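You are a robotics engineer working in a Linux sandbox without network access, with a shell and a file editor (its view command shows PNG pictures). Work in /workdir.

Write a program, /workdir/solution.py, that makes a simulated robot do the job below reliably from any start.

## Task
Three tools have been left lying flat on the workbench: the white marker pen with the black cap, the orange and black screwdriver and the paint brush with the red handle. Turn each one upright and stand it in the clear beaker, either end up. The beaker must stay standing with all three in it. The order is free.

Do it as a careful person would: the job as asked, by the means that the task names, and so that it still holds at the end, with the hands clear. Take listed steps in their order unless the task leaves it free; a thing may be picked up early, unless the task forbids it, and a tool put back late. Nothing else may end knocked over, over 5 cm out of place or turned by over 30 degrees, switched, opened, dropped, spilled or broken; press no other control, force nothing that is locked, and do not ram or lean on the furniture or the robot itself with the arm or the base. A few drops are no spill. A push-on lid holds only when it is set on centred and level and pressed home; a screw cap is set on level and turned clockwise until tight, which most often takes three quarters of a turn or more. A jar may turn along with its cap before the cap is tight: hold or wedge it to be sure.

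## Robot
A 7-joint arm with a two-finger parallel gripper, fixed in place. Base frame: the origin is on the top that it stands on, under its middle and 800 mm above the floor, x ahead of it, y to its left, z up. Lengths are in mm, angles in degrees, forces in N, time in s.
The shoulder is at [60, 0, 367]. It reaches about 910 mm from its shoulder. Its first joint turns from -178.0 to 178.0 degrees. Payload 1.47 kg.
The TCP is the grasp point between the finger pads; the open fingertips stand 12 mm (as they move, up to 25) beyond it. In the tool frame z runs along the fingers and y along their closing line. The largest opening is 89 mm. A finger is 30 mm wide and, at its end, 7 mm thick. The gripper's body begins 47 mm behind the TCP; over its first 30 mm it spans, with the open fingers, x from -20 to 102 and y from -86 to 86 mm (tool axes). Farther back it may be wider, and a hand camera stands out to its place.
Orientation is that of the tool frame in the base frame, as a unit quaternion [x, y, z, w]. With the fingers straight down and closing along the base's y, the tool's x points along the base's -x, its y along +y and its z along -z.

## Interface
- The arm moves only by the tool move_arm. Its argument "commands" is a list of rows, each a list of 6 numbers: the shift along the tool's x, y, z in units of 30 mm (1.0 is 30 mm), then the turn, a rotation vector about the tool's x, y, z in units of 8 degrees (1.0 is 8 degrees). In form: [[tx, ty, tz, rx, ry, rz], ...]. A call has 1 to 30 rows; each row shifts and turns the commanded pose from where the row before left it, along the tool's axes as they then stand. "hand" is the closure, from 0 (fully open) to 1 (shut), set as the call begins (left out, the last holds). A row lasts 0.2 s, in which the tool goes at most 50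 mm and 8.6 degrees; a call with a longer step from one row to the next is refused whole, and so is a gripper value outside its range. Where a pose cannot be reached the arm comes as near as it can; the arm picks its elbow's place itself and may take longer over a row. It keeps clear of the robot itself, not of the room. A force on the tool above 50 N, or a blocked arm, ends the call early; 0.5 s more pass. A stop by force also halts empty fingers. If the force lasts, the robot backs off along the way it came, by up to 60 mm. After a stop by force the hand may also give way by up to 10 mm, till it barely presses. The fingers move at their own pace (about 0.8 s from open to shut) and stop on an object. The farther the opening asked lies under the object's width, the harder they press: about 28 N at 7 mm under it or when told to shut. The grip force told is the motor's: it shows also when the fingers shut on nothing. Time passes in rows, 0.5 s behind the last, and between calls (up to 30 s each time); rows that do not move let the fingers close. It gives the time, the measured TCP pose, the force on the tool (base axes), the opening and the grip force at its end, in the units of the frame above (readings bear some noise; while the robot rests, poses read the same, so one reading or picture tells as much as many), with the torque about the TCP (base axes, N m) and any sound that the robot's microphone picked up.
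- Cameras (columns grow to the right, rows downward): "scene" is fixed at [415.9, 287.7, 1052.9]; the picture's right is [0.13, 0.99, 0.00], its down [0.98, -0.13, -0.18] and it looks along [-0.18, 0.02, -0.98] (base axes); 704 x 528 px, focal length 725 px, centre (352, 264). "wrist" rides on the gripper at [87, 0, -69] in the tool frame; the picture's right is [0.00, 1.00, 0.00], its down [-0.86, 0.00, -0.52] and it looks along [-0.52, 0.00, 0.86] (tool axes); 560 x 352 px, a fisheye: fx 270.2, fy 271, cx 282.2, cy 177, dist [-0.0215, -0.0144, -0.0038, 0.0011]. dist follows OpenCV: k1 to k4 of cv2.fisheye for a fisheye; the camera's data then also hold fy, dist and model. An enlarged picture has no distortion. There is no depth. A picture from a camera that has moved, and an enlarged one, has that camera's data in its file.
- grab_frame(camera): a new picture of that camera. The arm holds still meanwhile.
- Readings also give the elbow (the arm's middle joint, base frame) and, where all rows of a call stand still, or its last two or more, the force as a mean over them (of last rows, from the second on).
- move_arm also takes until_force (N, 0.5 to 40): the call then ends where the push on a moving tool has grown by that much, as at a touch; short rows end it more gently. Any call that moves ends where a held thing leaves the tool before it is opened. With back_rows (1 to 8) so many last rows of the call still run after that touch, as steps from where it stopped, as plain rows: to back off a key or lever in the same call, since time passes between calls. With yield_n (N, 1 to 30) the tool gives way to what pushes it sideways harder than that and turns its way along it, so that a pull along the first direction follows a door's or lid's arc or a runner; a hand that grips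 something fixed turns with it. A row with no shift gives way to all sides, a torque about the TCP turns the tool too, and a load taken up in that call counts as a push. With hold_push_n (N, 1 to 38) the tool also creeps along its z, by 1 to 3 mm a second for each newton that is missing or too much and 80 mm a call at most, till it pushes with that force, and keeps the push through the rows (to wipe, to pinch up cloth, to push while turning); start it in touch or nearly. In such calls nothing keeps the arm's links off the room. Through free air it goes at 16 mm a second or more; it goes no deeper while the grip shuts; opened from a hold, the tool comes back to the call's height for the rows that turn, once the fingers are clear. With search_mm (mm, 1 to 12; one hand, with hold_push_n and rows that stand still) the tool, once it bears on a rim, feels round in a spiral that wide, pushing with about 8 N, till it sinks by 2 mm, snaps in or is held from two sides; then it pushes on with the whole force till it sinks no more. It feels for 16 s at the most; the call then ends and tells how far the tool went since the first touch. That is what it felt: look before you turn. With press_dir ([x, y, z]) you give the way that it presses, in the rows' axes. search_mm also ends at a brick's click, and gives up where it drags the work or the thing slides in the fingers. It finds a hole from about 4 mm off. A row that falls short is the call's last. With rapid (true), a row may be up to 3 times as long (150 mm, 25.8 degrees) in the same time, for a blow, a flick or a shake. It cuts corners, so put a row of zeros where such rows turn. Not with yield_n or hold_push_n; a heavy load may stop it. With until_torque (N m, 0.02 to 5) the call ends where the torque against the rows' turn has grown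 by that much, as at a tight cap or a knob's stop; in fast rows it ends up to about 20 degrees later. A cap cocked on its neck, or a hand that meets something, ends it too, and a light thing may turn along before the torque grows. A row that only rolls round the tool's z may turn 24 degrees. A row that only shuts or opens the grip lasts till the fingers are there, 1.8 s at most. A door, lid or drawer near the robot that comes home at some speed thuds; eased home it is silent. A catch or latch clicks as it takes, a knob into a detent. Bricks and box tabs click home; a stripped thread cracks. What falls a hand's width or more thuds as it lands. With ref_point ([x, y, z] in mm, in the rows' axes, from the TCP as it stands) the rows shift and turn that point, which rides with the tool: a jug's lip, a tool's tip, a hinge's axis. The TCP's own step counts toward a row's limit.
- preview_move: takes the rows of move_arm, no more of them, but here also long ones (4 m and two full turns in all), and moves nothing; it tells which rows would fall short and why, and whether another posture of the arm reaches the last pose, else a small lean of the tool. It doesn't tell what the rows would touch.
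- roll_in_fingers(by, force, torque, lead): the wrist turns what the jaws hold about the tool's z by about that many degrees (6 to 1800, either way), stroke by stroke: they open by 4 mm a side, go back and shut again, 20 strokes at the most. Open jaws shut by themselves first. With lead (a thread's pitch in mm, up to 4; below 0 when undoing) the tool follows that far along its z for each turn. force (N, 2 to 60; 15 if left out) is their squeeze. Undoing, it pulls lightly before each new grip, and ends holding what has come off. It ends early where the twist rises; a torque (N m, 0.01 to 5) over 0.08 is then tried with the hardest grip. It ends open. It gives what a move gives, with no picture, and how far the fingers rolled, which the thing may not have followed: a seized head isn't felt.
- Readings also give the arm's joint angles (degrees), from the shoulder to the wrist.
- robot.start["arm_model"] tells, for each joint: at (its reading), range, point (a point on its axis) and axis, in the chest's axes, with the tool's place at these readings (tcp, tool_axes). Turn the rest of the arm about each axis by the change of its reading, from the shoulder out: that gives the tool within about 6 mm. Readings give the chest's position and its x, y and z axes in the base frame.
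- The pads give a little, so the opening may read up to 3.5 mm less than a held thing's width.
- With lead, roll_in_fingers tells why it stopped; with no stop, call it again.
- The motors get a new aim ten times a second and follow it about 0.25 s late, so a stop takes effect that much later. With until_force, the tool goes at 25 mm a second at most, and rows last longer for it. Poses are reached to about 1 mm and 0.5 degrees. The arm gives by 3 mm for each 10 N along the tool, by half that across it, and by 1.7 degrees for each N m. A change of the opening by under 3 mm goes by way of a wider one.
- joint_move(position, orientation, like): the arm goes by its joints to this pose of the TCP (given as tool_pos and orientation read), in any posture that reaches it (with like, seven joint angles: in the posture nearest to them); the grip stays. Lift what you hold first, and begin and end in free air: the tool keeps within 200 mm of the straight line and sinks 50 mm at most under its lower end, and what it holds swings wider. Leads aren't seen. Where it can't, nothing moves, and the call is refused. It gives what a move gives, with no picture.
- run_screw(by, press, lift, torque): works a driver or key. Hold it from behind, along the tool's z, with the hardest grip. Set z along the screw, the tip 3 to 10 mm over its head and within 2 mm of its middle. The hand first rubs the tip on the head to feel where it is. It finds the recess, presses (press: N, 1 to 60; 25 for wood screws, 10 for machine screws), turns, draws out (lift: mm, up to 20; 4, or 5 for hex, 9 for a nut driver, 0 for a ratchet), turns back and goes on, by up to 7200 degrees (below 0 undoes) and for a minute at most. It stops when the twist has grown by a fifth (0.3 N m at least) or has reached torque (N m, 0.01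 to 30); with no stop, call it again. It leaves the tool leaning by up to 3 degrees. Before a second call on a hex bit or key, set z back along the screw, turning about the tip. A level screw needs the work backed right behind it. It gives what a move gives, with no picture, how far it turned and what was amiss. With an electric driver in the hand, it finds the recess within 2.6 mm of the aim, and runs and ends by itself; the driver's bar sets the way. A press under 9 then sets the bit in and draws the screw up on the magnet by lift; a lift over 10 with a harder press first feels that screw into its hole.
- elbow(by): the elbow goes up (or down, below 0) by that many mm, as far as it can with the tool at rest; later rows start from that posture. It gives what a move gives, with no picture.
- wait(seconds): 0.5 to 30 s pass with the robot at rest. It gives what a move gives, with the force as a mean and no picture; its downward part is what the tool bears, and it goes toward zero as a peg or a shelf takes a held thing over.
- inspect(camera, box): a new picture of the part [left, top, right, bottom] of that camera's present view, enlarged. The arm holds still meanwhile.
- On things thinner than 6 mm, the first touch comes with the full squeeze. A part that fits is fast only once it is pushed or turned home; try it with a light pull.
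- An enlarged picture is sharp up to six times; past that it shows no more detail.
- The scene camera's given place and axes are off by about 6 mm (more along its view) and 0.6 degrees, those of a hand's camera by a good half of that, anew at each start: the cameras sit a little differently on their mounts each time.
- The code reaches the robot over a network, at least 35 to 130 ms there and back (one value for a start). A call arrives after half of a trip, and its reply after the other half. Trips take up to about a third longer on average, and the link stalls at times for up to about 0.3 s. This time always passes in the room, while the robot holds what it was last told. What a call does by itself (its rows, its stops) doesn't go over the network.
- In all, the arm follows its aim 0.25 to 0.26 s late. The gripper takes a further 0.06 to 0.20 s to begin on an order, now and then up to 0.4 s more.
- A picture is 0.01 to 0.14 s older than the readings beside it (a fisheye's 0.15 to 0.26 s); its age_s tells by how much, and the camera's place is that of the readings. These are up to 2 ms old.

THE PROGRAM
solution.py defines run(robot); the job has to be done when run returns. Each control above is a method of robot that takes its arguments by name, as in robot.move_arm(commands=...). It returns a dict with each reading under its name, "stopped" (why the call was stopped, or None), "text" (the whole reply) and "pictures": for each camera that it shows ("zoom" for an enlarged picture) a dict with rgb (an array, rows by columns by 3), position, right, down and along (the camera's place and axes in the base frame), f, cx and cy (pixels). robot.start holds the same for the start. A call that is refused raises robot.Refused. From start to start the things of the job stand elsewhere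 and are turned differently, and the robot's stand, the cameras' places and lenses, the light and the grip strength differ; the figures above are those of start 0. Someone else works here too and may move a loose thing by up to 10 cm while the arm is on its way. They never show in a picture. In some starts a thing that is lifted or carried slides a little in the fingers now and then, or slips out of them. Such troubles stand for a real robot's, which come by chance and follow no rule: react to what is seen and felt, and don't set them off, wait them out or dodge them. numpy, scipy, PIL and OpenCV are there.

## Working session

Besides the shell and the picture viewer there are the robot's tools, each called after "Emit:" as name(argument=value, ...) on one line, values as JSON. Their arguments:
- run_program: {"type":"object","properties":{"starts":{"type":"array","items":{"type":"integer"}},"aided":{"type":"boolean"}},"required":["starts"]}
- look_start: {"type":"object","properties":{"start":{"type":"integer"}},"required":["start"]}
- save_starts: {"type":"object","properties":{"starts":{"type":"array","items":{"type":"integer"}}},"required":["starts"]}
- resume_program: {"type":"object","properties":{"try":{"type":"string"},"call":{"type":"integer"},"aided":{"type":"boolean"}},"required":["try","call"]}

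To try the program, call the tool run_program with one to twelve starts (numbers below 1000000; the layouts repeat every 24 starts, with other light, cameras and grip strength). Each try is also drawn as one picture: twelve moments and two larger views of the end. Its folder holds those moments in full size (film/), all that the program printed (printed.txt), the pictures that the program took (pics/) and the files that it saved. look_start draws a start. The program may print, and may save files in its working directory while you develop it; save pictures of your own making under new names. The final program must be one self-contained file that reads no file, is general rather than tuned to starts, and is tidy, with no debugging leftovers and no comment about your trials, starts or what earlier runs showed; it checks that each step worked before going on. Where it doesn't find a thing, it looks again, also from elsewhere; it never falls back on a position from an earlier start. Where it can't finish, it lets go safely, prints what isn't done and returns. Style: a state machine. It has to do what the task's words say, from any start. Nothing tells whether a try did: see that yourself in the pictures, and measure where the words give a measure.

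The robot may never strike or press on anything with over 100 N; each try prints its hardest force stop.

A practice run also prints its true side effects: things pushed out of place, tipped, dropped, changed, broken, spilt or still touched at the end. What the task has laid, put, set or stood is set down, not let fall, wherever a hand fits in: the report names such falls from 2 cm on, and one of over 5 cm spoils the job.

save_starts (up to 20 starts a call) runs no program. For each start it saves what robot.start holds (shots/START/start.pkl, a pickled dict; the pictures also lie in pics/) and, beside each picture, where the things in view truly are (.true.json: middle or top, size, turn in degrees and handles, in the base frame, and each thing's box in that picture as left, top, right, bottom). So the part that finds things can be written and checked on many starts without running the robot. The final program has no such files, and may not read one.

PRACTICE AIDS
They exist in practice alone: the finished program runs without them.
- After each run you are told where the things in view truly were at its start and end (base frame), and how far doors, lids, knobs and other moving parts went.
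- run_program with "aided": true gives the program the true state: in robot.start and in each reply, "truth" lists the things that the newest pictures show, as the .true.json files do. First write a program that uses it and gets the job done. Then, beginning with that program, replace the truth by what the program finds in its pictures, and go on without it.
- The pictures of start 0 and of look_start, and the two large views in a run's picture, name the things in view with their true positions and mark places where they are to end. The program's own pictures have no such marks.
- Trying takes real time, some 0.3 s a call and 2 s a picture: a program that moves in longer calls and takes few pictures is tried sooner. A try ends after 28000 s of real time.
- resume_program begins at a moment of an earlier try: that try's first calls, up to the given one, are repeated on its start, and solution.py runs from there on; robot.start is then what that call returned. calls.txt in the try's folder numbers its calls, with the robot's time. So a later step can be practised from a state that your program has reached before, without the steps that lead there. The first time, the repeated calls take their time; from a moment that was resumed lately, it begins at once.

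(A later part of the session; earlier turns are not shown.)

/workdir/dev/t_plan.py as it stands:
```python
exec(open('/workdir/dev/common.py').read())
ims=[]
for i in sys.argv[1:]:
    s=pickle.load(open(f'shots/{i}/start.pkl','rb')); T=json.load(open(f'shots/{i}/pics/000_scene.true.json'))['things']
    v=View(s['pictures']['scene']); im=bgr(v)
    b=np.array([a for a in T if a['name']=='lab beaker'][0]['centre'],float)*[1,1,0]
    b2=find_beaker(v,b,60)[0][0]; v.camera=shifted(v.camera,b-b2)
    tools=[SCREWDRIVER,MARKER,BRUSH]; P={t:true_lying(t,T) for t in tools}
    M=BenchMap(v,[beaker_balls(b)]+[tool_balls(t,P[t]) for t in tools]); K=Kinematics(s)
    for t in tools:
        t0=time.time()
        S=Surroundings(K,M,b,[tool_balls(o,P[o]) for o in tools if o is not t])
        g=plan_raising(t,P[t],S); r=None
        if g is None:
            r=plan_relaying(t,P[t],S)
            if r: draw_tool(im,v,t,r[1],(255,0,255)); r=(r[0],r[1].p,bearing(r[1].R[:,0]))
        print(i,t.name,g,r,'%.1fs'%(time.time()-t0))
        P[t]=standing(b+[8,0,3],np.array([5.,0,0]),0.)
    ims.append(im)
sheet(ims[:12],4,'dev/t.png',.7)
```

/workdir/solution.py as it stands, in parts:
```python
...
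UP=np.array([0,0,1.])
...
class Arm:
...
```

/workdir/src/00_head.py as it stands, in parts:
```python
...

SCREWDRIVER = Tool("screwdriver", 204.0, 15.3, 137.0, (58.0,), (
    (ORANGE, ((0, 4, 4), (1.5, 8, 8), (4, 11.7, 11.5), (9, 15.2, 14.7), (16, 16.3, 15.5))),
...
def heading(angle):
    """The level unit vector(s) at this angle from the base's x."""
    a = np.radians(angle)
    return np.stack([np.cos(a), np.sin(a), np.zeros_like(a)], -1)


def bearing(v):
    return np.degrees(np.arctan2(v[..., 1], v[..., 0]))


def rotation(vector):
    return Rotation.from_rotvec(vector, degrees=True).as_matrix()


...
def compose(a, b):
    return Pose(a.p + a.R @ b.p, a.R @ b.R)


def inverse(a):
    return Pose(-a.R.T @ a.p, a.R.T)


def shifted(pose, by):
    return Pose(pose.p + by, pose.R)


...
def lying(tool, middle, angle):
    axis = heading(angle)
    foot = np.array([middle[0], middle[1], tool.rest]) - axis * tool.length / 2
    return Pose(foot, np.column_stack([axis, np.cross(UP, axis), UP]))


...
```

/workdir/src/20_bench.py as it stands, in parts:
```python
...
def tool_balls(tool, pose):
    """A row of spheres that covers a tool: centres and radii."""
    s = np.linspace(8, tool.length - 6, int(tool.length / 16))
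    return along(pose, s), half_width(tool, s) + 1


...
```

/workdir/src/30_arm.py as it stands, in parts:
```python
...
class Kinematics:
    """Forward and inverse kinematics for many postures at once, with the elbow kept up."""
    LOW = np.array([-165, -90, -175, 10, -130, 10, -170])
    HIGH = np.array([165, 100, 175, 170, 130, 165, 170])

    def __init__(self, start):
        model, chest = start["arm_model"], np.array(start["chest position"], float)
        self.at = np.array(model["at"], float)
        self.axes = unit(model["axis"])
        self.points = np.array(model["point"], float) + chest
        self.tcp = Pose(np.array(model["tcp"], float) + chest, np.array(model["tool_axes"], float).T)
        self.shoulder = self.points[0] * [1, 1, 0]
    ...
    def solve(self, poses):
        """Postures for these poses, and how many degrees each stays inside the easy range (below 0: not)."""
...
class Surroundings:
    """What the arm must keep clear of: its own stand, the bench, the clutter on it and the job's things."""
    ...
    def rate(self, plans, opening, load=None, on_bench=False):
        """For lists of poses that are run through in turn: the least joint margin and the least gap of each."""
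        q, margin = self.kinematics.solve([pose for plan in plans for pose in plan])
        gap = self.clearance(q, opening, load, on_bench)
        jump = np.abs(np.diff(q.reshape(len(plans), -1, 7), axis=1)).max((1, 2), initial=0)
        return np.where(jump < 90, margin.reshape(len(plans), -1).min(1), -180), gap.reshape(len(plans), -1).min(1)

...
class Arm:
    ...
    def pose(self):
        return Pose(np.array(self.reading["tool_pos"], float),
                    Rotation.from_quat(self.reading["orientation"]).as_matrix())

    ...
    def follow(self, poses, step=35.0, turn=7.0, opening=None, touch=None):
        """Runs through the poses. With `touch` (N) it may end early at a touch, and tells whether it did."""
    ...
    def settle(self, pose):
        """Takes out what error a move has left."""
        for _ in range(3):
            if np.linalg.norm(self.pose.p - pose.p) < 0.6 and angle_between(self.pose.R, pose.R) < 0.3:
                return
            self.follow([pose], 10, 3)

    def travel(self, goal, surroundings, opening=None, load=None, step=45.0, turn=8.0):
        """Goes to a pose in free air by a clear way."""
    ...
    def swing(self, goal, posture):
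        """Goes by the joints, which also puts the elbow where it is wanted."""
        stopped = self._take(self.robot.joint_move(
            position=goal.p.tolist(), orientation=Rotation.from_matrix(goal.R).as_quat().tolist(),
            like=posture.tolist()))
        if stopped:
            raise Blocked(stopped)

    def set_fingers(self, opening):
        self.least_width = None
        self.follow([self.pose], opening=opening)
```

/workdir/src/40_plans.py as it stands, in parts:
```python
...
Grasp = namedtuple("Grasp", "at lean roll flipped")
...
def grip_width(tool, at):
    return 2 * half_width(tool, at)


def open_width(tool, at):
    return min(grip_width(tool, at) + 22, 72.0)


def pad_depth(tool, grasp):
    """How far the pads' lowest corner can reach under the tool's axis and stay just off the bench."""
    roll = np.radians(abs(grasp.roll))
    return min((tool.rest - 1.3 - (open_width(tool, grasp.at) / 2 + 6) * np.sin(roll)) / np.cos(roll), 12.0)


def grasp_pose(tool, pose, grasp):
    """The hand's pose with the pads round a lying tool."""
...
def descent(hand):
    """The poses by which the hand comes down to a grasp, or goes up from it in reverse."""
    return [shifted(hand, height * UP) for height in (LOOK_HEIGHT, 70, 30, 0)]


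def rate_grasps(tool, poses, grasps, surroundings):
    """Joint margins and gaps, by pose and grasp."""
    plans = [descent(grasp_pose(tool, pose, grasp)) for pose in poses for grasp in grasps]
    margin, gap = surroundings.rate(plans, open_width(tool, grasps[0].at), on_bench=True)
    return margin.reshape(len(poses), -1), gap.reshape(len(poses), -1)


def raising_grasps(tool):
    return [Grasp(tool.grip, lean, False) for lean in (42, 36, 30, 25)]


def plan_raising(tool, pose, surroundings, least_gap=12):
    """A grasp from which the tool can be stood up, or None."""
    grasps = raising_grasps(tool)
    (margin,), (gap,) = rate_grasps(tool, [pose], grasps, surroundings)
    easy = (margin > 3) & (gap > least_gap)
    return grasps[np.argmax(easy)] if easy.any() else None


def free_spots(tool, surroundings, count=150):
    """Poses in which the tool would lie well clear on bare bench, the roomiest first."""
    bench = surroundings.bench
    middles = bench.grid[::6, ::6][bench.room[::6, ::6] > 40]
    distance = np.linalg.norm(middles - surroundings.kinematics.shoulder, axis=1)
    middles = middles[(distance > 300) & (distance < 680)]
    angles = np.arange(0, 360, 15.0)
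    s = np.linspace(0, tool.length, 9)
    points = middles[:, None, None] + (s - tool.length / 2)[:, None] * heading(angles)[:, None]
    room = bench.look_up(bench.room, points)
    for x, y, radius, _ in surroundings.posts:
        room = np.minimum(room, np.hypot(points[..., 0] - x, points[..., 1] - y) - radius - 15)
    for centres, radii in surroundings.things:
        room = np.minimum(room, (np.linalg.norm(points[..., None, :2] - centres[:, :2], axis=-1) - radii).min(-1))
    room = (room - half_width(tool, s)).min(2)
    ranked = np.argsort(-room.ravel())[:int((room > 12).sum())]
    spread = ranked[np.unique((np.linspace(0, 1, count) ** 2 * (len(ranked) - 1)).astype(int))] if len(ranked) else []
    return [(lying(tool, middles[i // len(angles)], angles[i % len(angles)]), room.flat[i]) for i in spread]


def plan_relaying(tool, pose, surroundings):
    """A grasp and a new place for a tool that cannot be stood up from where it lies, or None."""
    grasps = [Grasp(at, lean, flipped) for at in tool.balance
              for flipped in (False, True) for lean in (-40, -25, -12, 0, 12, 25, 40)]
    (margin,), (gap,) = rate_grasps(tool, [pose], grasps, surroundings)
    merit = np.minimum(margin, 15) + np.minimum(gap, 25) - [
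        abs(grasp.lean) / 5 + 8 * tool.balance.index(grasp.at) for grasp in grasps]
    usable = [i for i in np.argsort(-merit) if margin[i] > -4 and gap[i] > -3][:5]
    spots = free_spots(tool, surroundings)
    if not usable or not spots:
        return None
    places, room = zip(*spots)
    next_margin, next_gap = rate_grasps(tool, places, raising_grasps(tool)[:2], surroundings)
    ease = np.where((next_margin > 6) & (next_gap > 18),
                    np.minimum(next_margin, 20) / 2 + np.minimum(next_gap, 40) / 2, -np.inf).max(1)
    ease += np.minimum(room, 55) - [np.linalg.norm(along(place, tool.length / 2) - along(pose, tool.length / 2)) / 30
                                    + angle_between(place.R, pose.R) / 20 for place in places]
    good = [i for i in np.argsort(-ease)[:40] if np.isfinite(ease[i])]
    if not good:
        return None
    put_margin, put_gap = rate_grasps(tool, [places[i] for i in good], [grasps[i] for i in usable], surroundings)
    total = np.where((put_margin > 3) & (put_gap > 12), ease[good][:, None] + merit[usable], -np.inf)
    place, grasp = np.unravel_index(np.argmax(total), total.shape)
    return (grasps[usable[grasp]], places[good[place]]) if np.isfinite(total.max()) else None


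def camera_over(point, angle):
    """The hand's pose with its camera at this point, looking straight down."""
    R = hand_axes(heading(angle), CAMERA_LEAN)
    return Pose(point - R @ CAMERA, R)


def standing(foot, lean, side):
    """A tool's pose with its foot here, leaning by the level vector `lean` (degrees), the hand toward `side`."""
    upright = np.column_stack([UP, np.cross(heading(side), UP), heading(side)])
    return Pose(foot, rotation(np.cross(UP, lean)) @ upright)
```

```bash
cd /workdir; python - <<'E'
p='src/40_plans.py'; s=open(p).read()
a=s.index('def rate_grasps'); b=s.index('def free_spots')
s=s[:a]+'''def rate_grasps(tool, poses, grasps, surroundings):
    """Joint margins and gaps, by pose and grasp."""
    plans = [descent(grasp_pose(tool, pose, grasp)) for pose in poses for grasp in grasps]
    opening = max(open_width(tool, grasp.at) for grasp in grasps)
    margin, gap = surroundings.rate(plans, opening, on_bench=True)
    return margin.reshape(len(poses), -1), gap.reshape(len(poses), -1)


def raising_grasps(tool, leans=(42, 36, 30, 25)):
    """The grasps from which a tool can be stood up, the best first."""
    grasps = [Grasp(tool.grip, lean, roll, False) for lean in leans for roll in (0, -5, 5, -12, 12, -19, 19)]
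    return sorted((grasp for grasp in grasps if pad_depth(tool, grasp) > 4.5),
                  key=lambda grasp: abs(grasp.roll) / 2 - grasp.lean)


def plan_raising(tool, pose, surroundings, least_gap=12):
    """A grasp from which the tool can be stood up, or None."""
    grasps = raising_grasps(tool)
    (margin,), (gap,) = rate_grasps(tool, [pose], grasps, surroundings)
    easy = (margin > 4) & (gap > least_gap)
    return grasps[np.argmax(easy)] if easy.any() else None


'''+s[b:]
a=s.index('def plan_relaying'); b=s.index('    spots = free_spots')
s=s[:a]+'''def plan_relaying(tool, pose, surroundings):
    """A grasp and a new place for a tool that cannot be stood up from where it lies, or None."""
    grasps, merit = [], []
    for rank, at in enumerate(tool.balance):
        some = [Grasp(at, lean, roll, flipped) for flipped in (False, True)
                for lean in (-38, -25, -12, 0, 12, 25, 38) for roll in (-15, -7, 0, 7, 15)]
        some = [grasp for grasp in some if pad_depth(tool, grasp) > 3.5]
        (margin,), (gap,) = rate_grasps(tool, [pose], some, surroundings)
        cost = [abs(grasp.lean) / 5 + abs(grasp.roll) / 3 + 6 * rank for grasp in some]
        grasps += some
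        merit += list(np.where((margin > -2) & (gap > -3), np.minimum(margin, 15) + np.minimum(gap, 20) - cost, -np.inf))
    merit = np.array(merit)
    usable = [i for i in np.argsort(-merit)[:16] if np.isfinite(merit[i])]
'''+s[b:]
s=s.replace("raising_grasps(tool)[:2], surroundings)","raising_grasps(tool, (40,)), surroundings)")
s=s.replace("np.argsort(-ease)[:40]","np.argsort(-ease)[:24]")
open(p,'w').write(s)
p='src/00_head.py'; s=open(p).read()
s=s.replace('137.0, (58.0,), (','137.0, (58.0, 88.0, 125.0, 32.0), (')
open(p,'w').write(s)
p='src/30_arm.py'; s=open(p).read()
s=s.replace('HIGH = np.array([165, 100, 175, 170,','HIGH = np.array([165, 100, 175, 175,')
open(p,'w').write(s)
E
python dev/t_plan.py 0 1 2 3 4 5 6 7 8 10 11
```

```text
0 screwdriver None (Grasp(at=58.0, lean=-25, roll=7, flipped=False), array([301.  , 163.67,  15.3 ]), np.float64(59.99999999999999)) 3.7s
0 marker pen Grasp(at=122.0, lean=42, roll=5, flipped=False) None 0.1s
0 paint brush Grasp(at=146.0, lean=42, roll=0, flipped=False) None 0.0s
1 screwdriver Grasp(at=137.0, lean=42, roll=5, flipped=False) None 0.1s
1 marker pen Grasp(at=122.0, lean=42, roll=0, flipped=False) None 0.1s
1 paint brush Grasp(at=146.0, lean=42, roll=0, flipped=False) None 0.0s
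2 screwdriver Grasp(at=137.0, lean=42, roll=-12, flipped=False) None 0.1s
2 marker pen Grasp(at=122.0, lean=42, roll=0, flipped=False) None 0.1s
2 paint brush None (Grasp(at=78.0, lean=0, roll=0, flipped=False), array([377.53, 271.75,   8.5 ]), np.float64(75.0)) 1.2s
3 screwdriver Grasp(at=137.0, lean=42, roll=-5, flipped=False) None 0.1s
3 marker pen None (Grasp(at=72.0, lean=12, roll=-7, flipped=False), array([367.75, 229.54,   8.3 ]), np.float64(119.99999999999999)) 2.3s
3 paint brush Grasp(at=146.0, lean=42, roll=0, flipped=False) None 0.0s
4 screwdriver Grasp(at=137.0, lean=42, roll=12, flipped=False) None 0.1s
4 marker pen Grasp(at=122.0, lean=42, roll=0, flipped=False) None 0.1s
4 paint brush Grasp(at=146.0, lean=42, roll=0, flipped=False) None 0.0s
5 screwdriver None (Grasp(at=125.0, lean=-25, roll=-7, flipped=False), array([352. , 444. ,  15.3]), np.float64(-90.00000000000001)) 4.1s
5 marker pen Grasp(at=122.0, lean=42, roll=0, flipped=False) None 0.1s
5 paint brush None (Grasp(at=78.0, lean=0, roll=7, flipped=False), array([388. , 506. ,   8.5]), np.float64(-90.00000000000001)) 1.2s
6 screwdriver None (Grasp(at=58.0, lean=0, roll=15, flipped=True), array([283.  , 163.67,  15.3 ]), np.float64(59.99999999999999)) 3.1s
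6 marker pen None (Grasp(at=72.0, lean=0, roll=0, flipped=False), array([435.2 , 341.47,   8.3 ]), np.float64(-165.00000000000003)) 1.9s
6 paint brush None (Grasp(at=146.0, lean=0, roll=0, flipped=False), array([542.47, 610.25,   8.5 ]), np.float64(-105.0)) 0.9s
7 screwdriver None (Grasp(at=58.0, lean=-12, roll=15, flipped=False), array([193.  , 217.67,  15.3 ]), np.float64(59.99999999999999)) 4.1s
7 marker pen Grasp(at=122.0, lean=42, roll=0, flipped=False) None 0.1s
7 paint brush None (Grasp(at=78.0, lean=12, roll=0, flipped=True), array([584.25, 514.47,   8.5 ]), np.float64(-165.00000000000003)) 1.3s
8 screwdriver Grasp(at=137.0, lean=42, roll=-12, flipped=False) None 0.1s
8 marker pen Grasp(at=122.0, lean=42, roll=0, flipped=False) None 0.1s
8 paint brush Grasp(at=146.0, lean=42, roll=0, flipped=False) None 0.0s
10 screwdriver Grasp(at=137.0, lean=42, roll=-12, flipped=False) None 0.1s
10 marker pen None (Grasp(at=72.0, lean=12, roll=0, flipped=True), array([401.5, 306. ,   8.3]), np.float64(180.0)) 2.4s
10 paint brush Grasp(at=146.0, lean=42, roll=0, flipped=False) None 0.0s
11 screwdriver Grasp(at=137.0, lean=42, roll=-12, flipped=False) None 0.1s
11 marker pen None (Grasp(at=72.0, lean=0, roll=7, flipped=True), array([322.8 , 288.53,   8.3 ]), np.float64(14.999999999999998)) 2.4s
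11 paint brush Grasp(at=146.0, lean=42, roll=0, flipped=False) None 0.0s
```

```bash
cd /workdir; cat > dev/e3.py <<'E'
np.set_printoptions(linewidth=200,suppress=True,precision=1)
TN={'screwdriver':'cross screwdriver','marker pen':'marker pen','paint brush':'grease brush'}
def true_lying(tool,T):
    t=[a for a in T if a['name']==TN[tool.name]]
    if not t: return None
    t=t[0]; c=np.array(t['centre'],float)
    if tool is MARKER: return lying(tool,c+7.7*heading(t['yaw']+90.),t['yaw']-90.)
    return lying(tool,c,float(t['yaw']))
def show(robot,tag,b,d,cam='wrist'):
    T=robot.grab_frame(camera=cam)['truth']
    e=np.cross(UP,d)
    for a in T:
        if a['name'] in ('marker pen','marker cap','lab beaker','cross screwdriver','grease brush'):
            c=np.array(a['centre'])-b
            if np.hypot(*c[:2])<120: print('   ',tag,a['name'],np.array([c@d,c@e,c[2]]),'tilt',a['tilt'],'yaw',a['yaw'],a['foot_top_z'],[np.array([(h-b)@d,(h-b)@e,h[2]]) for h in a.get('handles',[])])
def run(robot):
    arm=Arm(robot); K=arm.kinematics; T=robot.start['truth']
    b=np.array([a for a in T if a['name']=='lab beaker'][0]['centre'],float)*[1,1,0]
    tools=[SCREWDRIVER,MARKER,BRUSH]; P={t:true_lying(t,T) for t in tools}
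    goal=camera_over(b+350*UP,bearing(b)+120); q,m=K.solve([goal]); print(q,m); arm.swing(goal,q[0])
    S=Surroundings(K,None,b,[])
    sides=np.arange(0,360,15.)
    def held_of(t,g):
        hand=grasp_pose(t,P[t],g); return compose(inverse(hand),Pose(P[t].p,rotation(P[t].R[:,0]*g.roll)@P[t].R))
    H=held_of(SCREWDRIVER,Grasp(137,42,0,False))
    m,g=S.rate([[compose(standing(b+h*UP,np.zeros(3),s),inverse(H)) for h in (3,60,130)] for s in sides],30)
    print(m,g); side=sides[np.argmax(np.minimum(m,30)+np.minimum(g,12))]; d=-heading(side); e=np.cross(UP,d); print('side',side)
    for t in tools:
        S=Surroundings(K,None,b,[tool_balls(o,P[o]) for o in tools if o is not t])
        g=plan_raising(t,P[t],S); print(t.name,g)
        hand=grasp_pose(t,P[t],g); way=descent(hand); H=held_of(t,g)
        arm.travel(way[0],S,open_width(t,g.at)); arm.follow(way[1:-1]); arm.follow([shifted(hand,4*UP)],15); arm.settle(hand)
        print(' at grasp',arm.pose.p-hand.p,arm.reading['force'],arm.posture)
        arm.set_fingers(0); print(' closed',arm.opening,arm.reading['grip_force'],arm.reading['force'])
        arm.follow([way[1],way[0]],20); r=robot.wait(seconds=10); print(' lifted',r['force'],r['torque'],r['gripper_width'],r['orientation'])
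        robot.inspect(camera='wrist',box=[110,10,450,350])
        c,rad=tool_balls(t,H)
        entry,foot,lean={SCREWDRIVER:((8,0),(8,0),6.),MARKER:((-19,0),(-7,21.5),8.),BRUSH:((-19,-3),(-19,-3),0.)}[t]
        entry,foot=b+entry[0]*d+entry[1]*e,b+foot[0]*d+foot[1]*e
        at=lambda p,l=0.: compose(standing(p,l*d,side),inverse(H))
        arm.travel(at(entry+130*UP-45*d),S,None,(c,rad))
        arm.settle(at(entry+130*UP-45*d)); show(robot,'hover',b,d); robot.inspect(camera='wrist',box=[110,10,450,350])
        arm.follow([at(entry+110*UP)],15); arm.follow([at(entry+12*UP)],12)
        if t is MARKER:
            arm.follow([at(b-17*d+13*e+10*UP),at(foot+10*UP)],5)
        arm.follow([at(foot+9*UP,lean)],5,2); arm.settle(at(foot+9*UP,lean)); show(robot,'low',b,d)
        hit=arm.follow([at(foot-3*UP,lean)],1.5,touch=2.0); print(' touch',hit,compose(arm.pose,H).p-foot,arm.reading['force'],arm.reading['stopped'])
        show(robot,'down',b,d)
        arm.set_fingers(grip_width(t,g.at)+10); show(robot,'open',b,d)
        arm.follow([shifted(arm.pose,-45*d+10*UP)],8); show(robot,'back',b,d)
        arm.follow([shifted(arm.pose,-45*d+20*UP)],20); robot.wait(seconds=20); show(robot,'later',b,d)
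        robot.inspect(camera='wrist',box=[110,10,450,350])
        P[t]=standing(foot,lean*d,side)
E
cat src/*.py dev/e3.py > solution.py
```

```text
(no output)
```

Emit:
run_program(starts=[1], aided=true)

```text
start 1: the program ran to its end; ended at 193 s after 97 calls; force stops 0; side effects: none; picture: runs/005_start1/film.png
truly, at the start (base frame, mm): marker pen middle [494.0, 411.0, 8.0], turned -135.0 degrees; lab beaker middle [378.0, 334.0, 48.0], turned 74.0 degrees; cross screwdriver middle [242.0, 260.0, 15.0], turned 140.0 degrees; grease brush middle [529.0, 594.0, 8.0], turned -73.0 degrees
truly, at the end (base frame, mm): marker pen middle [375.0, 311.0, 79.0], turned -178.0 degrees; lab beaker middle [381.0, 333.0, 48.0], turned 68.0 degrees; cross screwdriver middle [365.0, 338.0, 106.0], turned 156.0 degrees; grease brush middle [397.0, 337.0, 114.0], turned 179.0 degrees; housing lid middle [530.0, 247.0, 56.0], turned -132.0 degrees; module housing middle [534.0, 251.0, 26.0], turned -132.0 degrees; test card middle [643.0, 368.0, 0.0], turned -131.0 degrees; module housing middle [615.0, 177.0, 26.0], turned -140.0 degrees; clip jaw middle [467.0, 128.0, 13.0], turned to -0.0 degrees (shut 0.0, open 20.0); mounting clip middle [481.0, 127.0, 10.0], turned 175.0 degrees; mounting clip middle [396.0, 134.0, 10.0], turned -115.0 degrees; clip jaw middle [390.0, 122.0, 13.0], turned to -0.0 degrees (shut 0.0, open 20.0); rubber stamp middle [746.0, 301.0, 39.0], turned -125.0 degrees; parts scale tare button middle [706.0, 482.0, 19.0], slid to -0.0 (shut 0.0, open 2.0); mounting clip middle [456.0, 53.0, 10.0], turned -60.0 degrees; clip jaw middle [463.0, 41.0, 13.0], turned to -0.0 degrees (shut 0.0, open 20.0)
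truly, parts that move: clip jaw turns from 0 (shut) to 20 (open) degrees: -0 at the start, -0 to -0 on the way, -0 at the end; clip jaw turns from 0 (shut) to 20 (open) degrees: -0 at the start, -0 to -0 on the way, -0 at the end; clip jaw turns from 0 (shut) to 20 (open) degrees: -0 at the start, -0 to -0 on the way, -0 at the end; parts scale tare button slides from 0 (shut) to 2 (open) mm: -0 at the start, -0 to -0 on the way, -0 at the end; clip jaw turns from 0 (shut) to 20 (open) degrees: -0 at the start, -0 to -0 on the way, -0 at the end
0.0 [0.0, 95.0] []
    hover cross screwdriver [ 19.   1. 106.] tilt 85 yaw 157.0 [3.0, 210.0] [array([15.,  2., 50.])]
    hover grease brush [-64.  -3. 240.] tilt 90 yaw -51.0 [130.0, 351.0] [array([-63.,  -3., 176.])]
    hover marker cap [-5. 19. 27.] tilt 172 yaw -170.0 [4.0, 50.0] []
    low marker pen [ 3. 23. 79.] tilt 168 yaw -178.0 [20.0, 139.0] []
    low lab beaker [-3.  1. 48.] tilt 0 yaw 68.0 [0.0, 95.0] []
    low cross screwdriver [ 13.  -4. 106.] tilt 85 yaw 155.0 [3.0, 210.0] [array([ 9., -3., 50.])]
    low grease brush [-20.  -3. 120.] tilt 90 yaw 92.0 [10.0, 230.0] [array([-19.,  -3.,  55.])]
    low marker cap [-7. 19. 27.] tilt 168 yaw -178.0 [4.0, 51.0] []
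 touch True [0.8 0.1 4. ] [0.2, -0.2, 0.4] stopped in row 7: the force on the tool changed by as much as was asked; the commanded pose now lies on the row's line, as far along as the tool got
    down marker pen [ 3. 23. 79.] tilt 168 yaw -178.0 [20.0, 139.0] []
    down lab beaker [-3.  1. 48.] tilt 0 yaw 68.0 [0.0, 95.0] []
    down cross screwdriver [ 13.  -4. 106.] tilt 85 yaw 155.0 [3.0, 210.0] [array([ 9., -3., 50.])]
    down grease brush [-19.  -3. 114.] tilt 90 yaw -162.0 [4.0, 224.0] [array([-19.,  -3.,  50.])]
    down marker cap [-7. 19. 27.] tilt 168 yaw -178.0 [4.0, 51.0] []
    open marker pen [ 3. 23. 79.] tilt 168 yaw -178.0 [20.0, 139.0] []
    open lab beaker [-3.  1. 48.] tilt 0 yaw 68.0 [0.0, 95.0] []
    open cross screwdriver [ 13.  -4. 106.] tilt 85 yaw 156.0 [3.0, 210.0] [array([ 9., -3., 50.])]
    open grease brush [-19.  -3. 114.] tilt 90 yaw -168.0 [4.0, 224.0] [array([-19.,  -3.,  50.])]
    open marker cap [-7. 19. 27.] tilt 168 yaw -178.0 [4.0, 51.0] []
    back marker pen [ 3. 23. 79.] tilt 168 yaw -178.0 [20.0, 139.0] []
    back lab beaker [-3.  1. 48.] tilt 0 yaw 68.0 [0.0, 95.0] []
    back cross screwdriver [ 13.  -4. 106.] tilt 85 yaw 156.0 [3.0, 210.0] [array([ 9., -3., 50.])]
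    back grease brush [-19.  -3. 114.] tilt 90 yaw 179.0 [4.0, 224.0] [array([-19.,  -3.,  50.])]
    back marker cap [-7. 19. 27.] tilt 168 yaw -178.0 [4.0, 51.0] []
    later marker pen [ 3. 23. 79.] tilt 168 yaw -178.0 [20.0, 139.0] []
    later lab beaker [-3.  1. 48.] tilt 0 yaw 68.0 [0.0, 95.0] []
    later cross screwdriver [ 13.  -4. 106.] tilt 85 yaw 156.0 [3.0, 210.0] [array([ 9., -3., 50.])]
    later grease brush [-19.  -3. 114.] tilt 90 yaw 179.0 [4.0, 224.0] [array([-19.,  -3.,  50.])]
    later marker cap [-7. 19. 27.] tilt 168 yaw -178.0 [4.0, 51.0] []
```

```bash
cd /workdir; cat runs/005_start1/printed.txt | cut -c1-220 | head -75; ls runs/005_start1/pics | tr '\n' ' '
```

```text
[[ 62.8   0.4   0.  134.7 -42.8  48.6 111.4]] [38.6]
[  52.9   47.6   43.6   41.8   43.    46.7   51.8   57.7   63.9   57.1   48.    38.5   30.3   12.6  -15.1 -180.   -20.8    7.8   28.7   36.8   46.3   55.4   64.6   58.9] [28.4 28.4 28.4 28.4 28.4 28.4 28.4 28.4 28.4 28.4
side 0.0
screwdriver Grasp(at=137.0, lean=42, roll=5, flipped=False)
 at grasp [0.4 0.1 0.1] [-0.7, 1.1, 0.3] [ 73.6  34.2   6.3 132.6 -48.1  53.1 160.9]
 closed 6.5 25.6 [0.9, 0.2, -0.5]
 lifted [0.1, -0.7, 0.2] [0.03, 0.06, 0.02] 6.5 [0.882, -0.304, 0.323, 0.162]
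    hover lab beaker [ 0.  0. 48.] tilt 0 yaw 74.0 [0.0, 95.0] []
    hover cross screwdriver [-37.   0. 232.] tilt 91 yaw -39.0 [130.0, 335.0] [array([-35.,  -1., 176.])]
    low lab beaker [ 3.  0. 48.] tilt 0 yaw 74.0 [0.0, 95.0] []
    low cross screwdriver [ 19.   1. 111.] tilt 85 yaw -169.0 [8.0, 214.0] [array([15.,  0., 54.])]
 touch True [-0.2 -0.4  4.6] [-0.6, -0.4, 1.6] stopped in row 5: the force on the tool changed by as much as was asked; the commanded pose now lies on the row's line, as far along as the tool got
    down lab beaker [ 3.  1. 48.] tilt 0 yaw 74.0 [0.0, 95.0] []
    down cross screwdriver [ 20.   1. 106.] tilt 85 yaw -177.0 [3.0, 210.0] [array([15.,  0., 50.])]
    open lab beaker [ 3.  1. 48.] tilt 0 yaw 74.0 [0.0, 95.0] []
    open cross screwdriver [ 20.  -3. 106.] tilt 85 yaw 161.0 [3.0, 210.0] [array([15., -1., 50.])]
    back lab beaker [ 3.  1. 48.] tilt 0 yaw 74.0 [0.0, 95.0] []
    back cross screwdriver [ 20.  -3. 106.] tilt 85 yaw 161.0 [3.0, 210.0] [array([15., -1., 50.])]
    later lab beaker [ 3.  1. 48.] tilt 0 yaw 74.0 [0.0, 95.0] []
    later cross screwdriver [ 20.  -3. 106.] tilt 85 yaw 161.0 [3.0, 210.0] [array([15., -1., 50.])]
marker pen Grasp(at=122.0, lean=42, roll=0, flipped=False)
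 at grasp [ 0.7  0.6 -0.2] [0.3, 0.0, 0.2] [ 74.6  64.4 -18.9  77.3 -26.5  58.  127.1]
 closed 16.9 25.5 [0.5, -0.6, -0.1]
 lifted [0.4, -0.7, -0.2] [0.0, 0.04, 0.02] 16.9 [0.864, -0.355, 0.331, 0.135]
    hover marker pen [-64.   0. 205.] tilt 180 yaw -170.0 [145.0, 264.0] []
    hover lab beaker [ 3.  1. 48.] tilt 0 yaw 74.0 [0.0, 95.0] []
    hover cross screwdriver [ 20.  -3. 106.] tilt 85 yaw 161.0 [3.0, 210.0] [array([15., -1., 50.])]
    hover marker cap [-64.  -2. 151.] tilt 180 yaw -170.0 [129.0, 173.0] []
    low marker pen [ 2. 22. 83.] tilt 172 yaw -170.0 [23.0, 143.0] []
    low lab beaker [ 3.  6. 48.] tilt 0 yaw 70.0 [0.0, 95.0] []
    low cross screwdriver [ 19.   1. 106.] tilt 85 yaw 157.0 [3.0, 210.0] [array([15.,  2., 50.])]
    low marker cap [-5. 20. 30.] tilt 172 yaw -170.0 [7.0, 54.0] []
 touch True [1.2 1.2 5.4] [0.5, -0.2, 1.1] stopped in row 5: the force on the tool changed by as much as was asked; the commanded pose now lies on the row's line, as far along as the tool got
    down marker pen [ 2. 21. 80.] tilt 172 yaw -170.0 [20.0, 139.0] []
    down lab beaker [ 3.  6. 48.] tilt 0 yaw 70.0 [0.0, 95.0] []
    down cross screwdriver [ 19.   1. 106.] tilt 85 yaw 157.0 [3.0, 210.0] [array([15.,  2., 50.])]
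    down marker cap [-5. 19. 27.] tilt 172 yaw -170.0 [4.0, 50.0] []
    open marker pen [ 2. 21. 80.] tilt 172 yaw -170.0 [20.0, 139.0] []
    open lab beaker [ 3.  6. 48.] tilt 0 yaw 70.0 [0.0, 95.0] []
    open cross screwdriver [ 19.   1. 106.] tilt 85 yaw 157.0 [3.0, 210.0] [array([15.,  2., 50.])]
    open marker cap [-5. 19. 27.] tilt 172 yaw -170.0 [4.0, 50.0] []
    back marker pen [ 2. 21. 80.] tilt 172 yaw -170.0 [20.0, 139.0] []
    back lab beaker [ 3.  6. 48.] tilt 0 yaw 70.0 [0.0, 95.0] []
    back cross screwdriver [ 19.   1. 106.] tilt 85 yaw 157.0 [3.0, 210.0] [array([15.,  2., 50.])]
    back marker cap [-5. 19. 27.] tilt 172 yaw -170.0 [4.0, 50.0] []
    later marker pen [ 2. 21. 80.] tilt 172 yaw -170.0 [20.0, 139.0] []
    later lab beaker [ 3.  6. 48.] tilt 0 yaw 70.0 [0.0, 95.0] []
    later cross screwdriver [ 19.   1. 106.] tilt 85 yaw 157.0 [3.0, 210.0] [array([15.,  2., 50.])]
    later marker cap [-5. 19. 27.] tilt 172 yaw -170.0 [4.0, 50.0] []
paint brush Grasp(at=146.0, lean=42, roll=0, flipped=False)
 at grasp [-0.2 -0.1  0.2] [-0.1, -0.7, -0.3] [  39.9   73.2    1.9   59.4   57.3   44.6 -108.5]
 closed 51.2 25.5 [-0.2, -0.3, 0.4]
 lifted [0.1, -0.3, -1.1] [-0.05, -0.02, -0.01] 51.2 [0.555, 0.75, 0.214, -0.291]
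    hover marker pen [ 2. 21. 80.] tilt 172 yaw -170.0 [20.0, 139.0] []
    hover lab beaker [ 3.  6. 48.] tilt 0 yaw 70.0 [0.0, 95.0] []
    hover cross screwdriver [ 19.   1. 106.] tilt 85 yaw 157.0 [3.0, 210.0] [array([15.,  2., 50.])]
    hover grease brush [-64.  -3. 240.] tilt 90 yaw -51.0 [130.0, 351.0] [array([-63.,  -3., 176.])]
    hover marker cap [-5. 19. 27.] tilt 172 yaw -170.0 [4.0, 50.0] []
    low marker pen [ 3. 23. 79.] tilt 168 yaw -178.0 [20.0, 139.0] []
    low lab beaker [-3.  1. 48.] tilt 0 yaw 68.0 [0.0, 95.0] []
    low cross screwdriver [ 13.  -4. 106.] tilt 85 yaw 155.0 [3.0, 210.0] [array([ 9., -3., 50.])]
    low grease brush [-20.  -3. 120.] tilt 90 yaw 92.0 [10.0, 230.0] [array([-19.,  -3.,  55.])]
    low marker cap [-7. 19. 27.] tilt 168 yaw -178.0 [4.0, 51.0] []
 touch True [0.8 0.1 4. ] [0.2, -0.2, 0.4] stopped in row 7: the force on the tool changed by as much as was asked; the commanded pose now lies on the row's line, as far along as the tool got
    down marker pen [ 3. 23. 79.] tilt 168 yaw -178.0 [20.0, 139.0] []
    down lab beaker [-3.  1. 48.] tilt 0 yaw 68.0 [0.0, 95.0] []
    down cross screwdriver [ 13.  -4. 106.] tilt 85 yaw 155.0 [3.0, 210.0] [array([ 9., -3., 50.])]
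    down grease brush [-19.  -3. 114.] tilt 90 yaw -162.0 [4.0, 224.0] [array([-19.,  -3.,  50.])]
    down marker cap [-7. 19. 27.] tilt 168 yaw -178.0 [4.0, 51.0] []
    open marker pen [ 3. 23. 79.] tilt 168 yaw -178.0 [20.0, 139.0] []
    open lab beaker [-3.  1. 48.] tilt 0 yaw 68.0 [0.0, 95.0] []
    open cross screwdriver [ 13.  -4. 106.] tilt 85 yaw 156.0 [3.0, 210.0] [array([ 9., -3., 50.])]
    open grease brush [-19.  -3. 114.] tilt 90 yaw -168.0 [4.0, 224.0] [array([-19.,  -3.,  50.])]
    open marker cap [-7. 19. 27.] tilt 168 yaw -178.0 [4.0, 51.0] []
    back marker pen [ 3. 23. 79.] tilt 168 yaw -178.0 [20.0, 139.0] []
000_scene.json 000_scene.png 000_wrist.json 000_wrist.png 014_zoom.json 014_zoom.png 017_wrist.json 017_wrist.png 018_zoom.json 018_zoom.png 027_wrist.json 027_wrist.png 029_wrist.json 029_wrist.png 031_wrist.json 031_wrist.png 034_wrist.json 034_wrist.png 038_wrist.json 038_wrist.png 039_zoom.json 039_zoom.png 052_zoom.json 052_zoom.png 058_wrist.json 058_wrist.png 059_zoom.json 059_zoom.png 066_wrist.json 066_wrist.png 068_wrist.json 068_wrist.png 071_wrist.json 071_wrist.png 073_wrist.json 073_wrist.png 077_wrist.json 077_wrist.png 078_zoom.json 078_zoom.png 090_zoom.json 090_zoom.png 095_wrist.json 095_wrist.png 096_zoom.json 096_zoom.png 104_wrist.json 104_wrist.png 106_wrist.json 106_wrist.png 109_wrist.json 109_wrist.png 111_wrist.json 111_wrist.png 115_wrist.json 115_wrist.png 116_zoom.json 116_zoom.png 
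```

View /workdir/runs/005_start1/film.png

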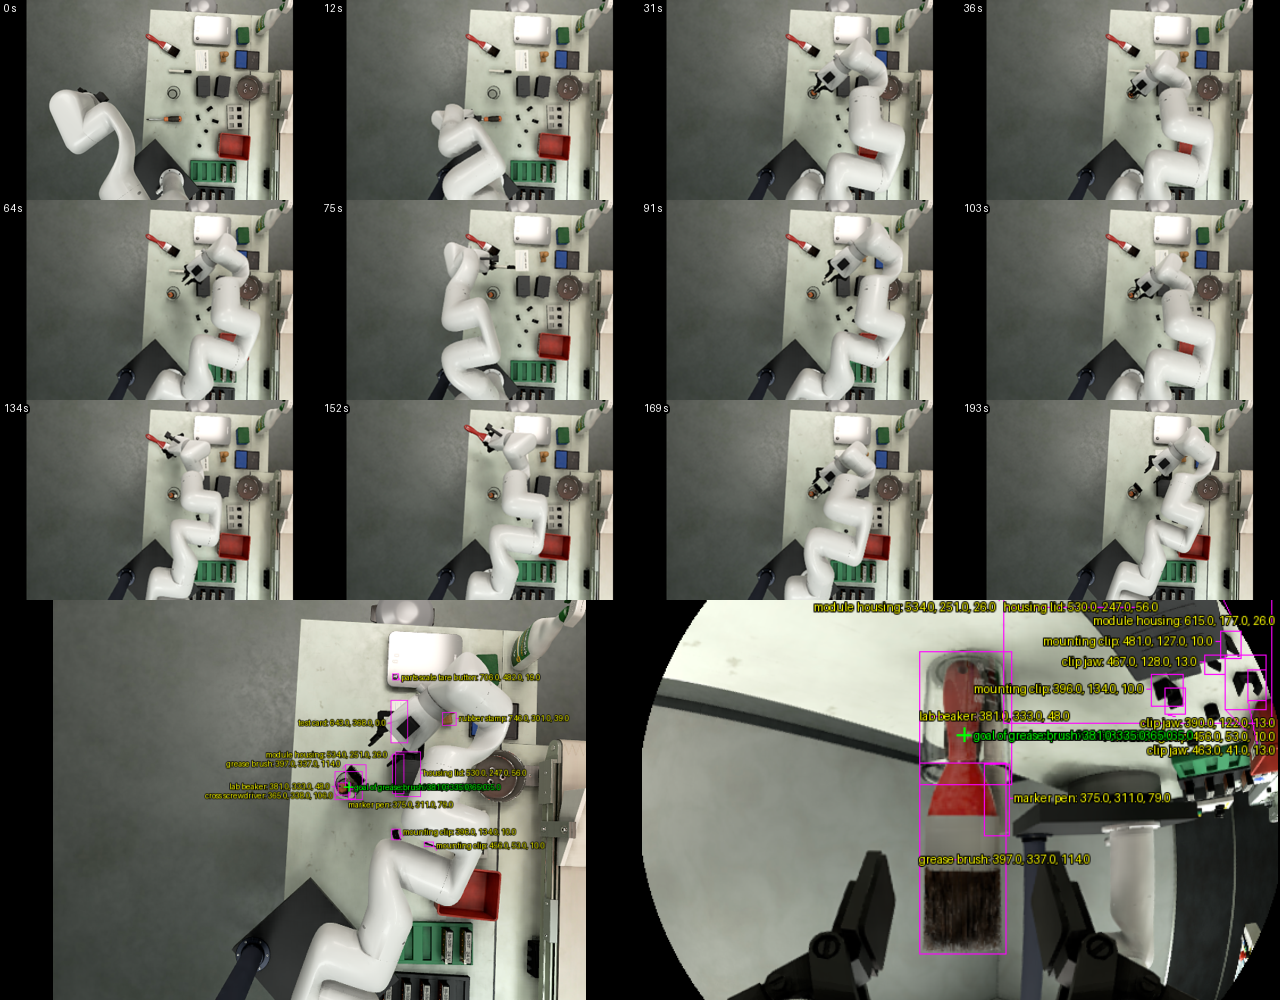

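```bash
cd /workdir; python - <<'E'
s=open('dev/e3.py').read()
a=s.index("        entry,foot,lean=")
s=s[:a]+'''        at=lambda p,l=0.: compose(standing(p,l*d,side),inverse(H))
        def state():
            T=robot.wait(seconds=.5)['truth']; o={}
            for a in T:
                if a['name']=='lab beaker': o['b']=np.array(a['centre'],float)*[1,1,0]; o['bt']=(a['tilt'],a['yaw'])
                if a['name']==TN[t.name]: o['t']=np.array(a['centre'],float); o['tt']=(a['tilt'],a['foot_top_z'])
            return o
        arm.travel(at(b+115*UP),S,None,(c,rad)); robot.grab_frame(camera='wrist')
        for h in ((70,40,20,6) if t is not BRUSH else (60,6)):
            arm.follow([at(b+h*UP)],15); robot.grab_frame(camera='wrist')
            for ang in ((0,180,90,270) if t is not BRUSH else (0,180,45,225,90,270)):
                u=d*np.cos(np.radians(ang))+e*np.sin(np.radians(ang))
                arm.follow([at(b+h*UP+u*{SCREWDRIVER:20,MARKER:28,BRUSH:25}[t])],4); o=state()
                rel=o['t']-o['b']; print('  ',t.name,'h',h,'ang',ang,'rel',np.array([rel@d,rel@e]),round(rel@u,1),o['bt'],o['tt'])
                b=o['b']; arm.follow([at(b+h*UP)],6)
        arm.follow([at(b+115*UP)],15)
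        arm.travel(way[0],S,None,(c,rad)); arm.follow(way[1:-1]+[shifted(hand,3*UP)],15); arm.set_fingers(open_width(t,g.at)); arm.follow(way[::-1][1:])
'''
s=s.replace("r=robot.wait(seconds=10)","r=robot.wait(seconds=30)").replace("        robot.inspect(camera='wrist',box=[110,10,450,350])\n","")
open('dev/e4.py','w').write(s)
E
cat src/*.py dev/e4.py > solution.py
```

```text
(no output)
```

Emit:
run_program(starts=[1], aided=true)

```text
start 1: the program ran to its end; ended at 383 s after 201 calls; force stops 0; side effects: none; picture: runs/006_start1/film.png
truly, at the start (base frame, mm): marker pen middle [494.0, 411.0, 8.0], turned -135.0 degrees; lab beaker middle [378.0, 334.0, 48.0], turned 74.0 degrees; cross screwdriver middle [242.0, 260.0, 15.0], turned 140.0 degrees; grease brush middle [529.0, 594.0, 8.0], turned -73.0 degrees
truly, at the end (base frame, mm): marker pen middle [493.0, 416.0, 9.0], turned -135.0 degrees; lab beaker middle [364.0, 323.0, 48.0], turned 74.0 degrees; cross screwdriver middle [333.0, 243.0, 15.0], turned 139.0 degrees; grease brush middle [527.0, 592.0, 8.0], turned -72.0 degrees; marker cap middle [532.0, 380.0, 8.0], turned -135.0 degrees; test card middle [643.0, 368.0, 0.0], turned -131.0 degrees; parts scale middle [806.0, 460.0, 9.0], turned -135.0 degrees; housing lid middle [530.0, 247.0, 56.0], turned -132.0 degrees; rubber stamp middle [746.0, 301.0, 39.0], turned -125.0 degrees; housing lid middle [611.0, 173.0, 56.0], turned -140.0 degrees; module housing middle [615.0, 177.0, 26.0], turned -140.0 degrees
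truly, parts that move: clip jaw turns from 0 (shut) to 20 (open) degrees: -0 at the start, -0 to -0 on the way, -0 at the end; clip jaw turns from 0 (shut) to 20 (open) degrees: -0 at the start, -0 to -0 on the way, -0 at the end; clip jaw turns from 0 (shut) to 20 (open) degrees: -0 at the start, -0 to -0 on the way, -0 at the end; parts scale tare button slides from 0 (shut) to 2 (open) mm: -0 at the start, -0 to -0 on the way, -0 at the end; clip jaw turns from 0 (shut) to 20 (open) degrees: -0 at the start, -0 to -0 on the way, -0 at the end
 lifted [0.9, -0.4, -0.3] [0.03, 0.01, -0.01] 17.0 [0.862, -0.356, 0.333, 0.138]
   marker pen h 70 ang 0 rel [23.  0.] 23.0 (0, 74.0) (180, [85.0, 203.0])
   marker pen h 70 ang 180 rel [-23.   0.] 23.0 (0, 75.0) (180, [87.0, 205.0])
   marker pen h 70 ang 90 rel [ 1. 22.] 22.0 (0, 77.0) (179, [87.0, 205.0])
   marker pen h 70 ang 270 rel [  0. -20.] 20.0 (0, 77.0) (180, [88.0, 206.0])
   marker pen h 40 ang 0 rel [22.  0.] 22.0 (0, 77.0) (180, [57.0, 175.0])
   marker pen h 40 ang 180 rel [-22.   0.] 22.0 (0, 77.0) (180, [57.0, 175.0])
   marker pen h 40 ang 90 rel [ 0. 21.] 21.0 (0, 77.0) (180, [56.0, 174.0])
   marker pen h 40 ang 270 rel [ -1. -20.] 20.0 (0, 74.0) (180, [56.0, 174.0])
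   marker pen h 20 ang 0 rel [21.  0.] 21.0 (0, 75.0) (179, [37.0, 156.0])
   marker pen h 20 ang 180 rel [-23.   1.] 23.0 (0, 77.0) (180, [37.0, 155.0])
   marker pen h 20 ang 90 rel [-1. 20.] 20.0 (0, 77.0) (180, [38.0, 156.0])
   marker pen h 20 ang 270 rel [  0. -21.] 21.0 (0, 76.0) (180, [37.0, 155.0])
   marker pen h 6 ang 0 rel [22. -1.] 22.0 (0, 76.0) (180, [23.0, 141.0])
   marker pen h 6 ang 180 rel [-23.   0.] 23.0 (0, 77.0) (180, [23.0, 141.0])
   marker pen h 6 ang 90 rel [-1. 21.] 21.0 (0, 77.0) (180, [23.0, 141.0])
   marker pen h 6 ang 270 rel [  0. -20.] 20.0 (0, 77.0) (180, [22.0, 140.0])
paint brush Grasp(at=146.0, lean=42, roll=0, flipped=False)
 at grasp [-0.2 -0.3  0.2] [0.3, 0.1, 0.0] [  39.8   73.3    2.    59.    56.5   44.9 -107.4]
 closed 51.4 25.4 [0.1, -0.1, 0.1]
 lifted [-0.5, -0.2, -0.1] [0.0, -0.01, -0.01] 51.4 [0.555, 0.751, 0.211, -0.288]
   paint brush h 60 ang 0 rel [22. -1.] 22.0 (0, 77.0) (90, [59.0, 280.0])
   paint brush h 60 ang 180 rel [-24.  -1.] 24.0 (0, 77.0) (90, [60.0, 280.0])
   paint brush h 60 ang 45 rel [13. 11.] 17.0 (0, 74.0) (90, [60.0, 280.0])
   paint brush h 60 ang 225 rel [-14. -13.] 19.1 (0, 73.0) (90, [59.0, 280.0])
   paint brush h 60 ang 90 rel [ 0. 14.] 14.0 (0, 75.0) (90, [59.0, 279.0])
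   paint brush h 60 ang 270 rel [  1. -17.] 17.0 (0, 74.0) (90, [60.0, 281.0])
   paint brush h 6 ang 0 rel [21. -2.] 21.0 (0, 74.0) (90, [6.0, 226.0])
   paint brush h 6 ang 180 rel [-24.  -1.] 24.0 (0, 74.0) (90, [6.0, 226.0])
   paint brush h 6 ang 45 rel [12.  8.] 14.1 (0, 73.0) (90, [5.0, 226.0])
   paint brush h 6 ang 225 rel [-15. -12.] 19.1 (0, 72.0) (90, [6.0, 226.0])
   paint brush h 6 ang 90 rel [ 0. 14.] 14.0 (0, 74.0) (90, [7.0, 227.0])
   paint brush h 6 ang 270 rel [  0. -17.] 17.0 (0, 74.0) (90, [6.0, 226.0])
```

```bash
cd /workdir; cat runs/006_start1/printed.txt | cut -c1-150 | tail -n +3
```

```text
side 0.0
screwdriver Grasp(at=137.0, lean=42, roll=5, flipped=False)
 at grasp [-0.1 -0.2  0.5] [0.9, 0.8, 0.4] [ 73.7  34.1   6.3 132.7 -48.1  53.2 161.1]
 closed 0.4 19.3 [0.8, 0.6, 0.7]
 lifted [0.3, 0.1, -0.7] [-0.01, 0.0, 0.03] 0.4 [0.881, -0.304, 0.323, 0.162]
   screwdriver h 70 ang 0 rel [45. 91.] 45.0 (0, 74.0) (0, [0.0, 31.0])
   screwdriver h 70 ang 180 rel [45. 91.] -45.0 (0, 74.0) (0, [0.0, 31.0])
   screwdriver h 70 ang 90 rel [45. 91.] 91.0 (0, 74.0) (0, [0.0, 31.0])
   screwdriver h 70 ang 270 rel [45. 91.] -91.0 (0, 74.0) (0, [0.0, 31.0])
   screwdriver h 40 ang 0 rel [45. 91.] 45.0 (0, 74.0) (0, [0.0, 31.0])
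   screwdriver h 40 ang 180 rel [45. 91.] -45.0 (0, 74.0) (0, [0.0, 31.0])
   screwdriver h 40 ang 90 rel [45. 91.] 91.0 (0, 74.0) (0, [0.0, 31.0])
   screwdriver h 40 ang 270 rel [45. 91.] -91.0 (0, 74.0) (0, [0.0, 31.0])
   screwdriver h 20 ang 0 rel [45. 91.] 45.0 (0, 74.0) (0, [0.0, 31.0])
   screwdriver h 20 ang 180 rel [45. 91.] -45.0 (0, 74.0) (0, [0.0, 31.0])
   screwdriver h 20 ang 90 rel [45. 91.] 91.0 (0, 74.0) (0, [0.0, 31.0])
   screwdriver h 20 ang 270 rel [45. 91.] -91.0 (0, 74.0) (0, [0.0, 31.0])
   screwdriver h 6 ang 0 rel [45. 91.] 45.0 (0, 74.0) (0, [0.0, 31.0])
   screwdriver h 6 ang 180 rel [45. 91.] -45.0 (0, 74.0) (0, [0.0, 31.0])
   screwdriver h 6 ang 90 rel [45. 91.] 91.0 (0, 74.0) (0, [0.0, 31.0])
   screwdriver h 6 ang 270 rel [45. 91.] -91.0 (0, 74.0) (0, [0.0, 31.0])
marker pen Grasp(at=122.0, lean=42, roll=0, flipped=False)
 at grasp [-0.2 -1.5 -0.1] [0.1, 0.2, 0.7] [ 63.8  62.3  -3.2  76.8 -42.5  63.2 134.3]
 closed 17.0 26.0 [0.4, 0.1, 3.4]
 lifted [0.9, -0.4, -0.3] [0.03, 0.01, -0.01] 17.0 [0.862, -0.356, 0.333, 0.138]
   marker pen h 70 ang 0 rel [23.  0.] 23.0 (0, 74.0) (180, [85.0, 203.0])
   marker pen h 70 ang 180 rel [-23.   0.] 23.0 (0, 75.0) (180, [87.0, 205.0])
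   marker pen h 70 ang 90 rel [ 1. 22.] 22.0 (0, 77.0) (179, [87.0, 205.0])
   marker pen h 70 ang 270 rel [  0. -20.] 20.0 (0, 77.0) (180, [88.0, 206.0])
   marker pen h 40 ang 0 rel [22.  0.] 22.0 (0, 77.0) (180, [57.0, 175.0])
   marker pen h 40 ang 180 rel [-22.   0.] 22.0 (0, 77.0) (180, [57.0, 175.0])
   marker pen h 40 ang 90 rel [ 0. 21.] 21.0 (0, 77.0) (180, [56.0, 174.0])
   marker pen h 40 ang 270 rel [ -1. -20.] 20.0 (0, 74.0) (180, [56.0, 174.0])
   marker pen h 20 ang 0 rel [21.  0.] 21.0 (0, 75.0) (179, [37.0, 156.0])
   marker pen h 20 ang 180 rel [-23.   1.] 23.0 (0, 77.0) (180, [37.0, 155.0])
   marker pen h 20 ang 90 rel [-1. 20.] 20.0 (0, 77.0) (180, [38.0, 156.0])
   marker pen h 20 ang 270 rel [  0. -21.] 21.0 (0, 76.0) (180, [37.0, 155.0])
   marker pen h 6 ang 0 rel [22. -1.] 22.0 (0, 76.0) (180, [23.0, 141.0])
   marker pen h 6 ang 180 rel [-23.   0.] 23.0 (0, 77.0) (180, [23.0, 141.0])
   marker pen h 6 ang 90 rel [-1. 21.] 21.0 (0, 77.0) (180, [23.0, 141.0])
   marker pen h 6 ang 270 rel [  0. -20.] 20.0 (0, 77.0) (180, [22.0, 140.0])
paint brush Grasp(at=146.0, lean=42, roll=0, flipped=False)
 at grasp [-0.2 -0.3  0.2] [0.3, 0.1, 0.0] [  39.8   73.3    2.    59.    56.5   44.9 -107.4]
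 closed 51.4 25.4 [0.1, -0.1, 0.1]
 lifted [-0.5, -0.2, -0.1] [0.0, -0.01, -0.01] 51.4 [0.555, 0.751, 0.211, -0.288]
   paint brush h 60 ang 0 rel [22. -1.] 22.0 (0, 77.0) (90, [59.0, 280.0])
   paint brush h 60 ang 180 rel [-24.  -1.] 24.0 (0, 77.0) (90, [60.0, 280.0])
   paint brush h 60 ang 45 rel [13. 11.] 17.0 (0, 74.0) (90, [60.0, 280.0])
   paint brush h 60 ang 225 rel [-14. -13.] 19.1 (0, 73.0) (90, [59.0, 280.0])
   paint brush h 60 ang 90 rel [ 0. 14.] 14.0 (0, 75.0) (90, [59.0, 279.0])
   paint brush h 60 ang 270 rel [  1. -17.] 17.0 (0, 74.0) (90, [60.0, 281.0])
   paint brush h 6 ang 0 rel [21. -2.] 21.0 (0, 74.0) (90, [6.0, 226.0])
   paint brush h 6 ang 180 rel [-24.  -1.] 24.0 (0, 74.0) (90, [6.0, 226.0])
   paint brush h 6 ang 45 rel [12.  8.] 14.1 (0, 73.0) (90, [5.0, 226.0])
   paint brush h 6 ang 225 rel [-15. -12.] 19.1 (0, 72.0) (90, [6.0, 226.0])
   paint brush h 6 ang 90 rel [ 0. 14.] 14.0 (0, 74.0) (90, [7.0, 227.0])
   paint brush h 6 ang 270 rel [  0. -17.] 17.0 (0, 74.0) (90, [6.0, 226.0])
```

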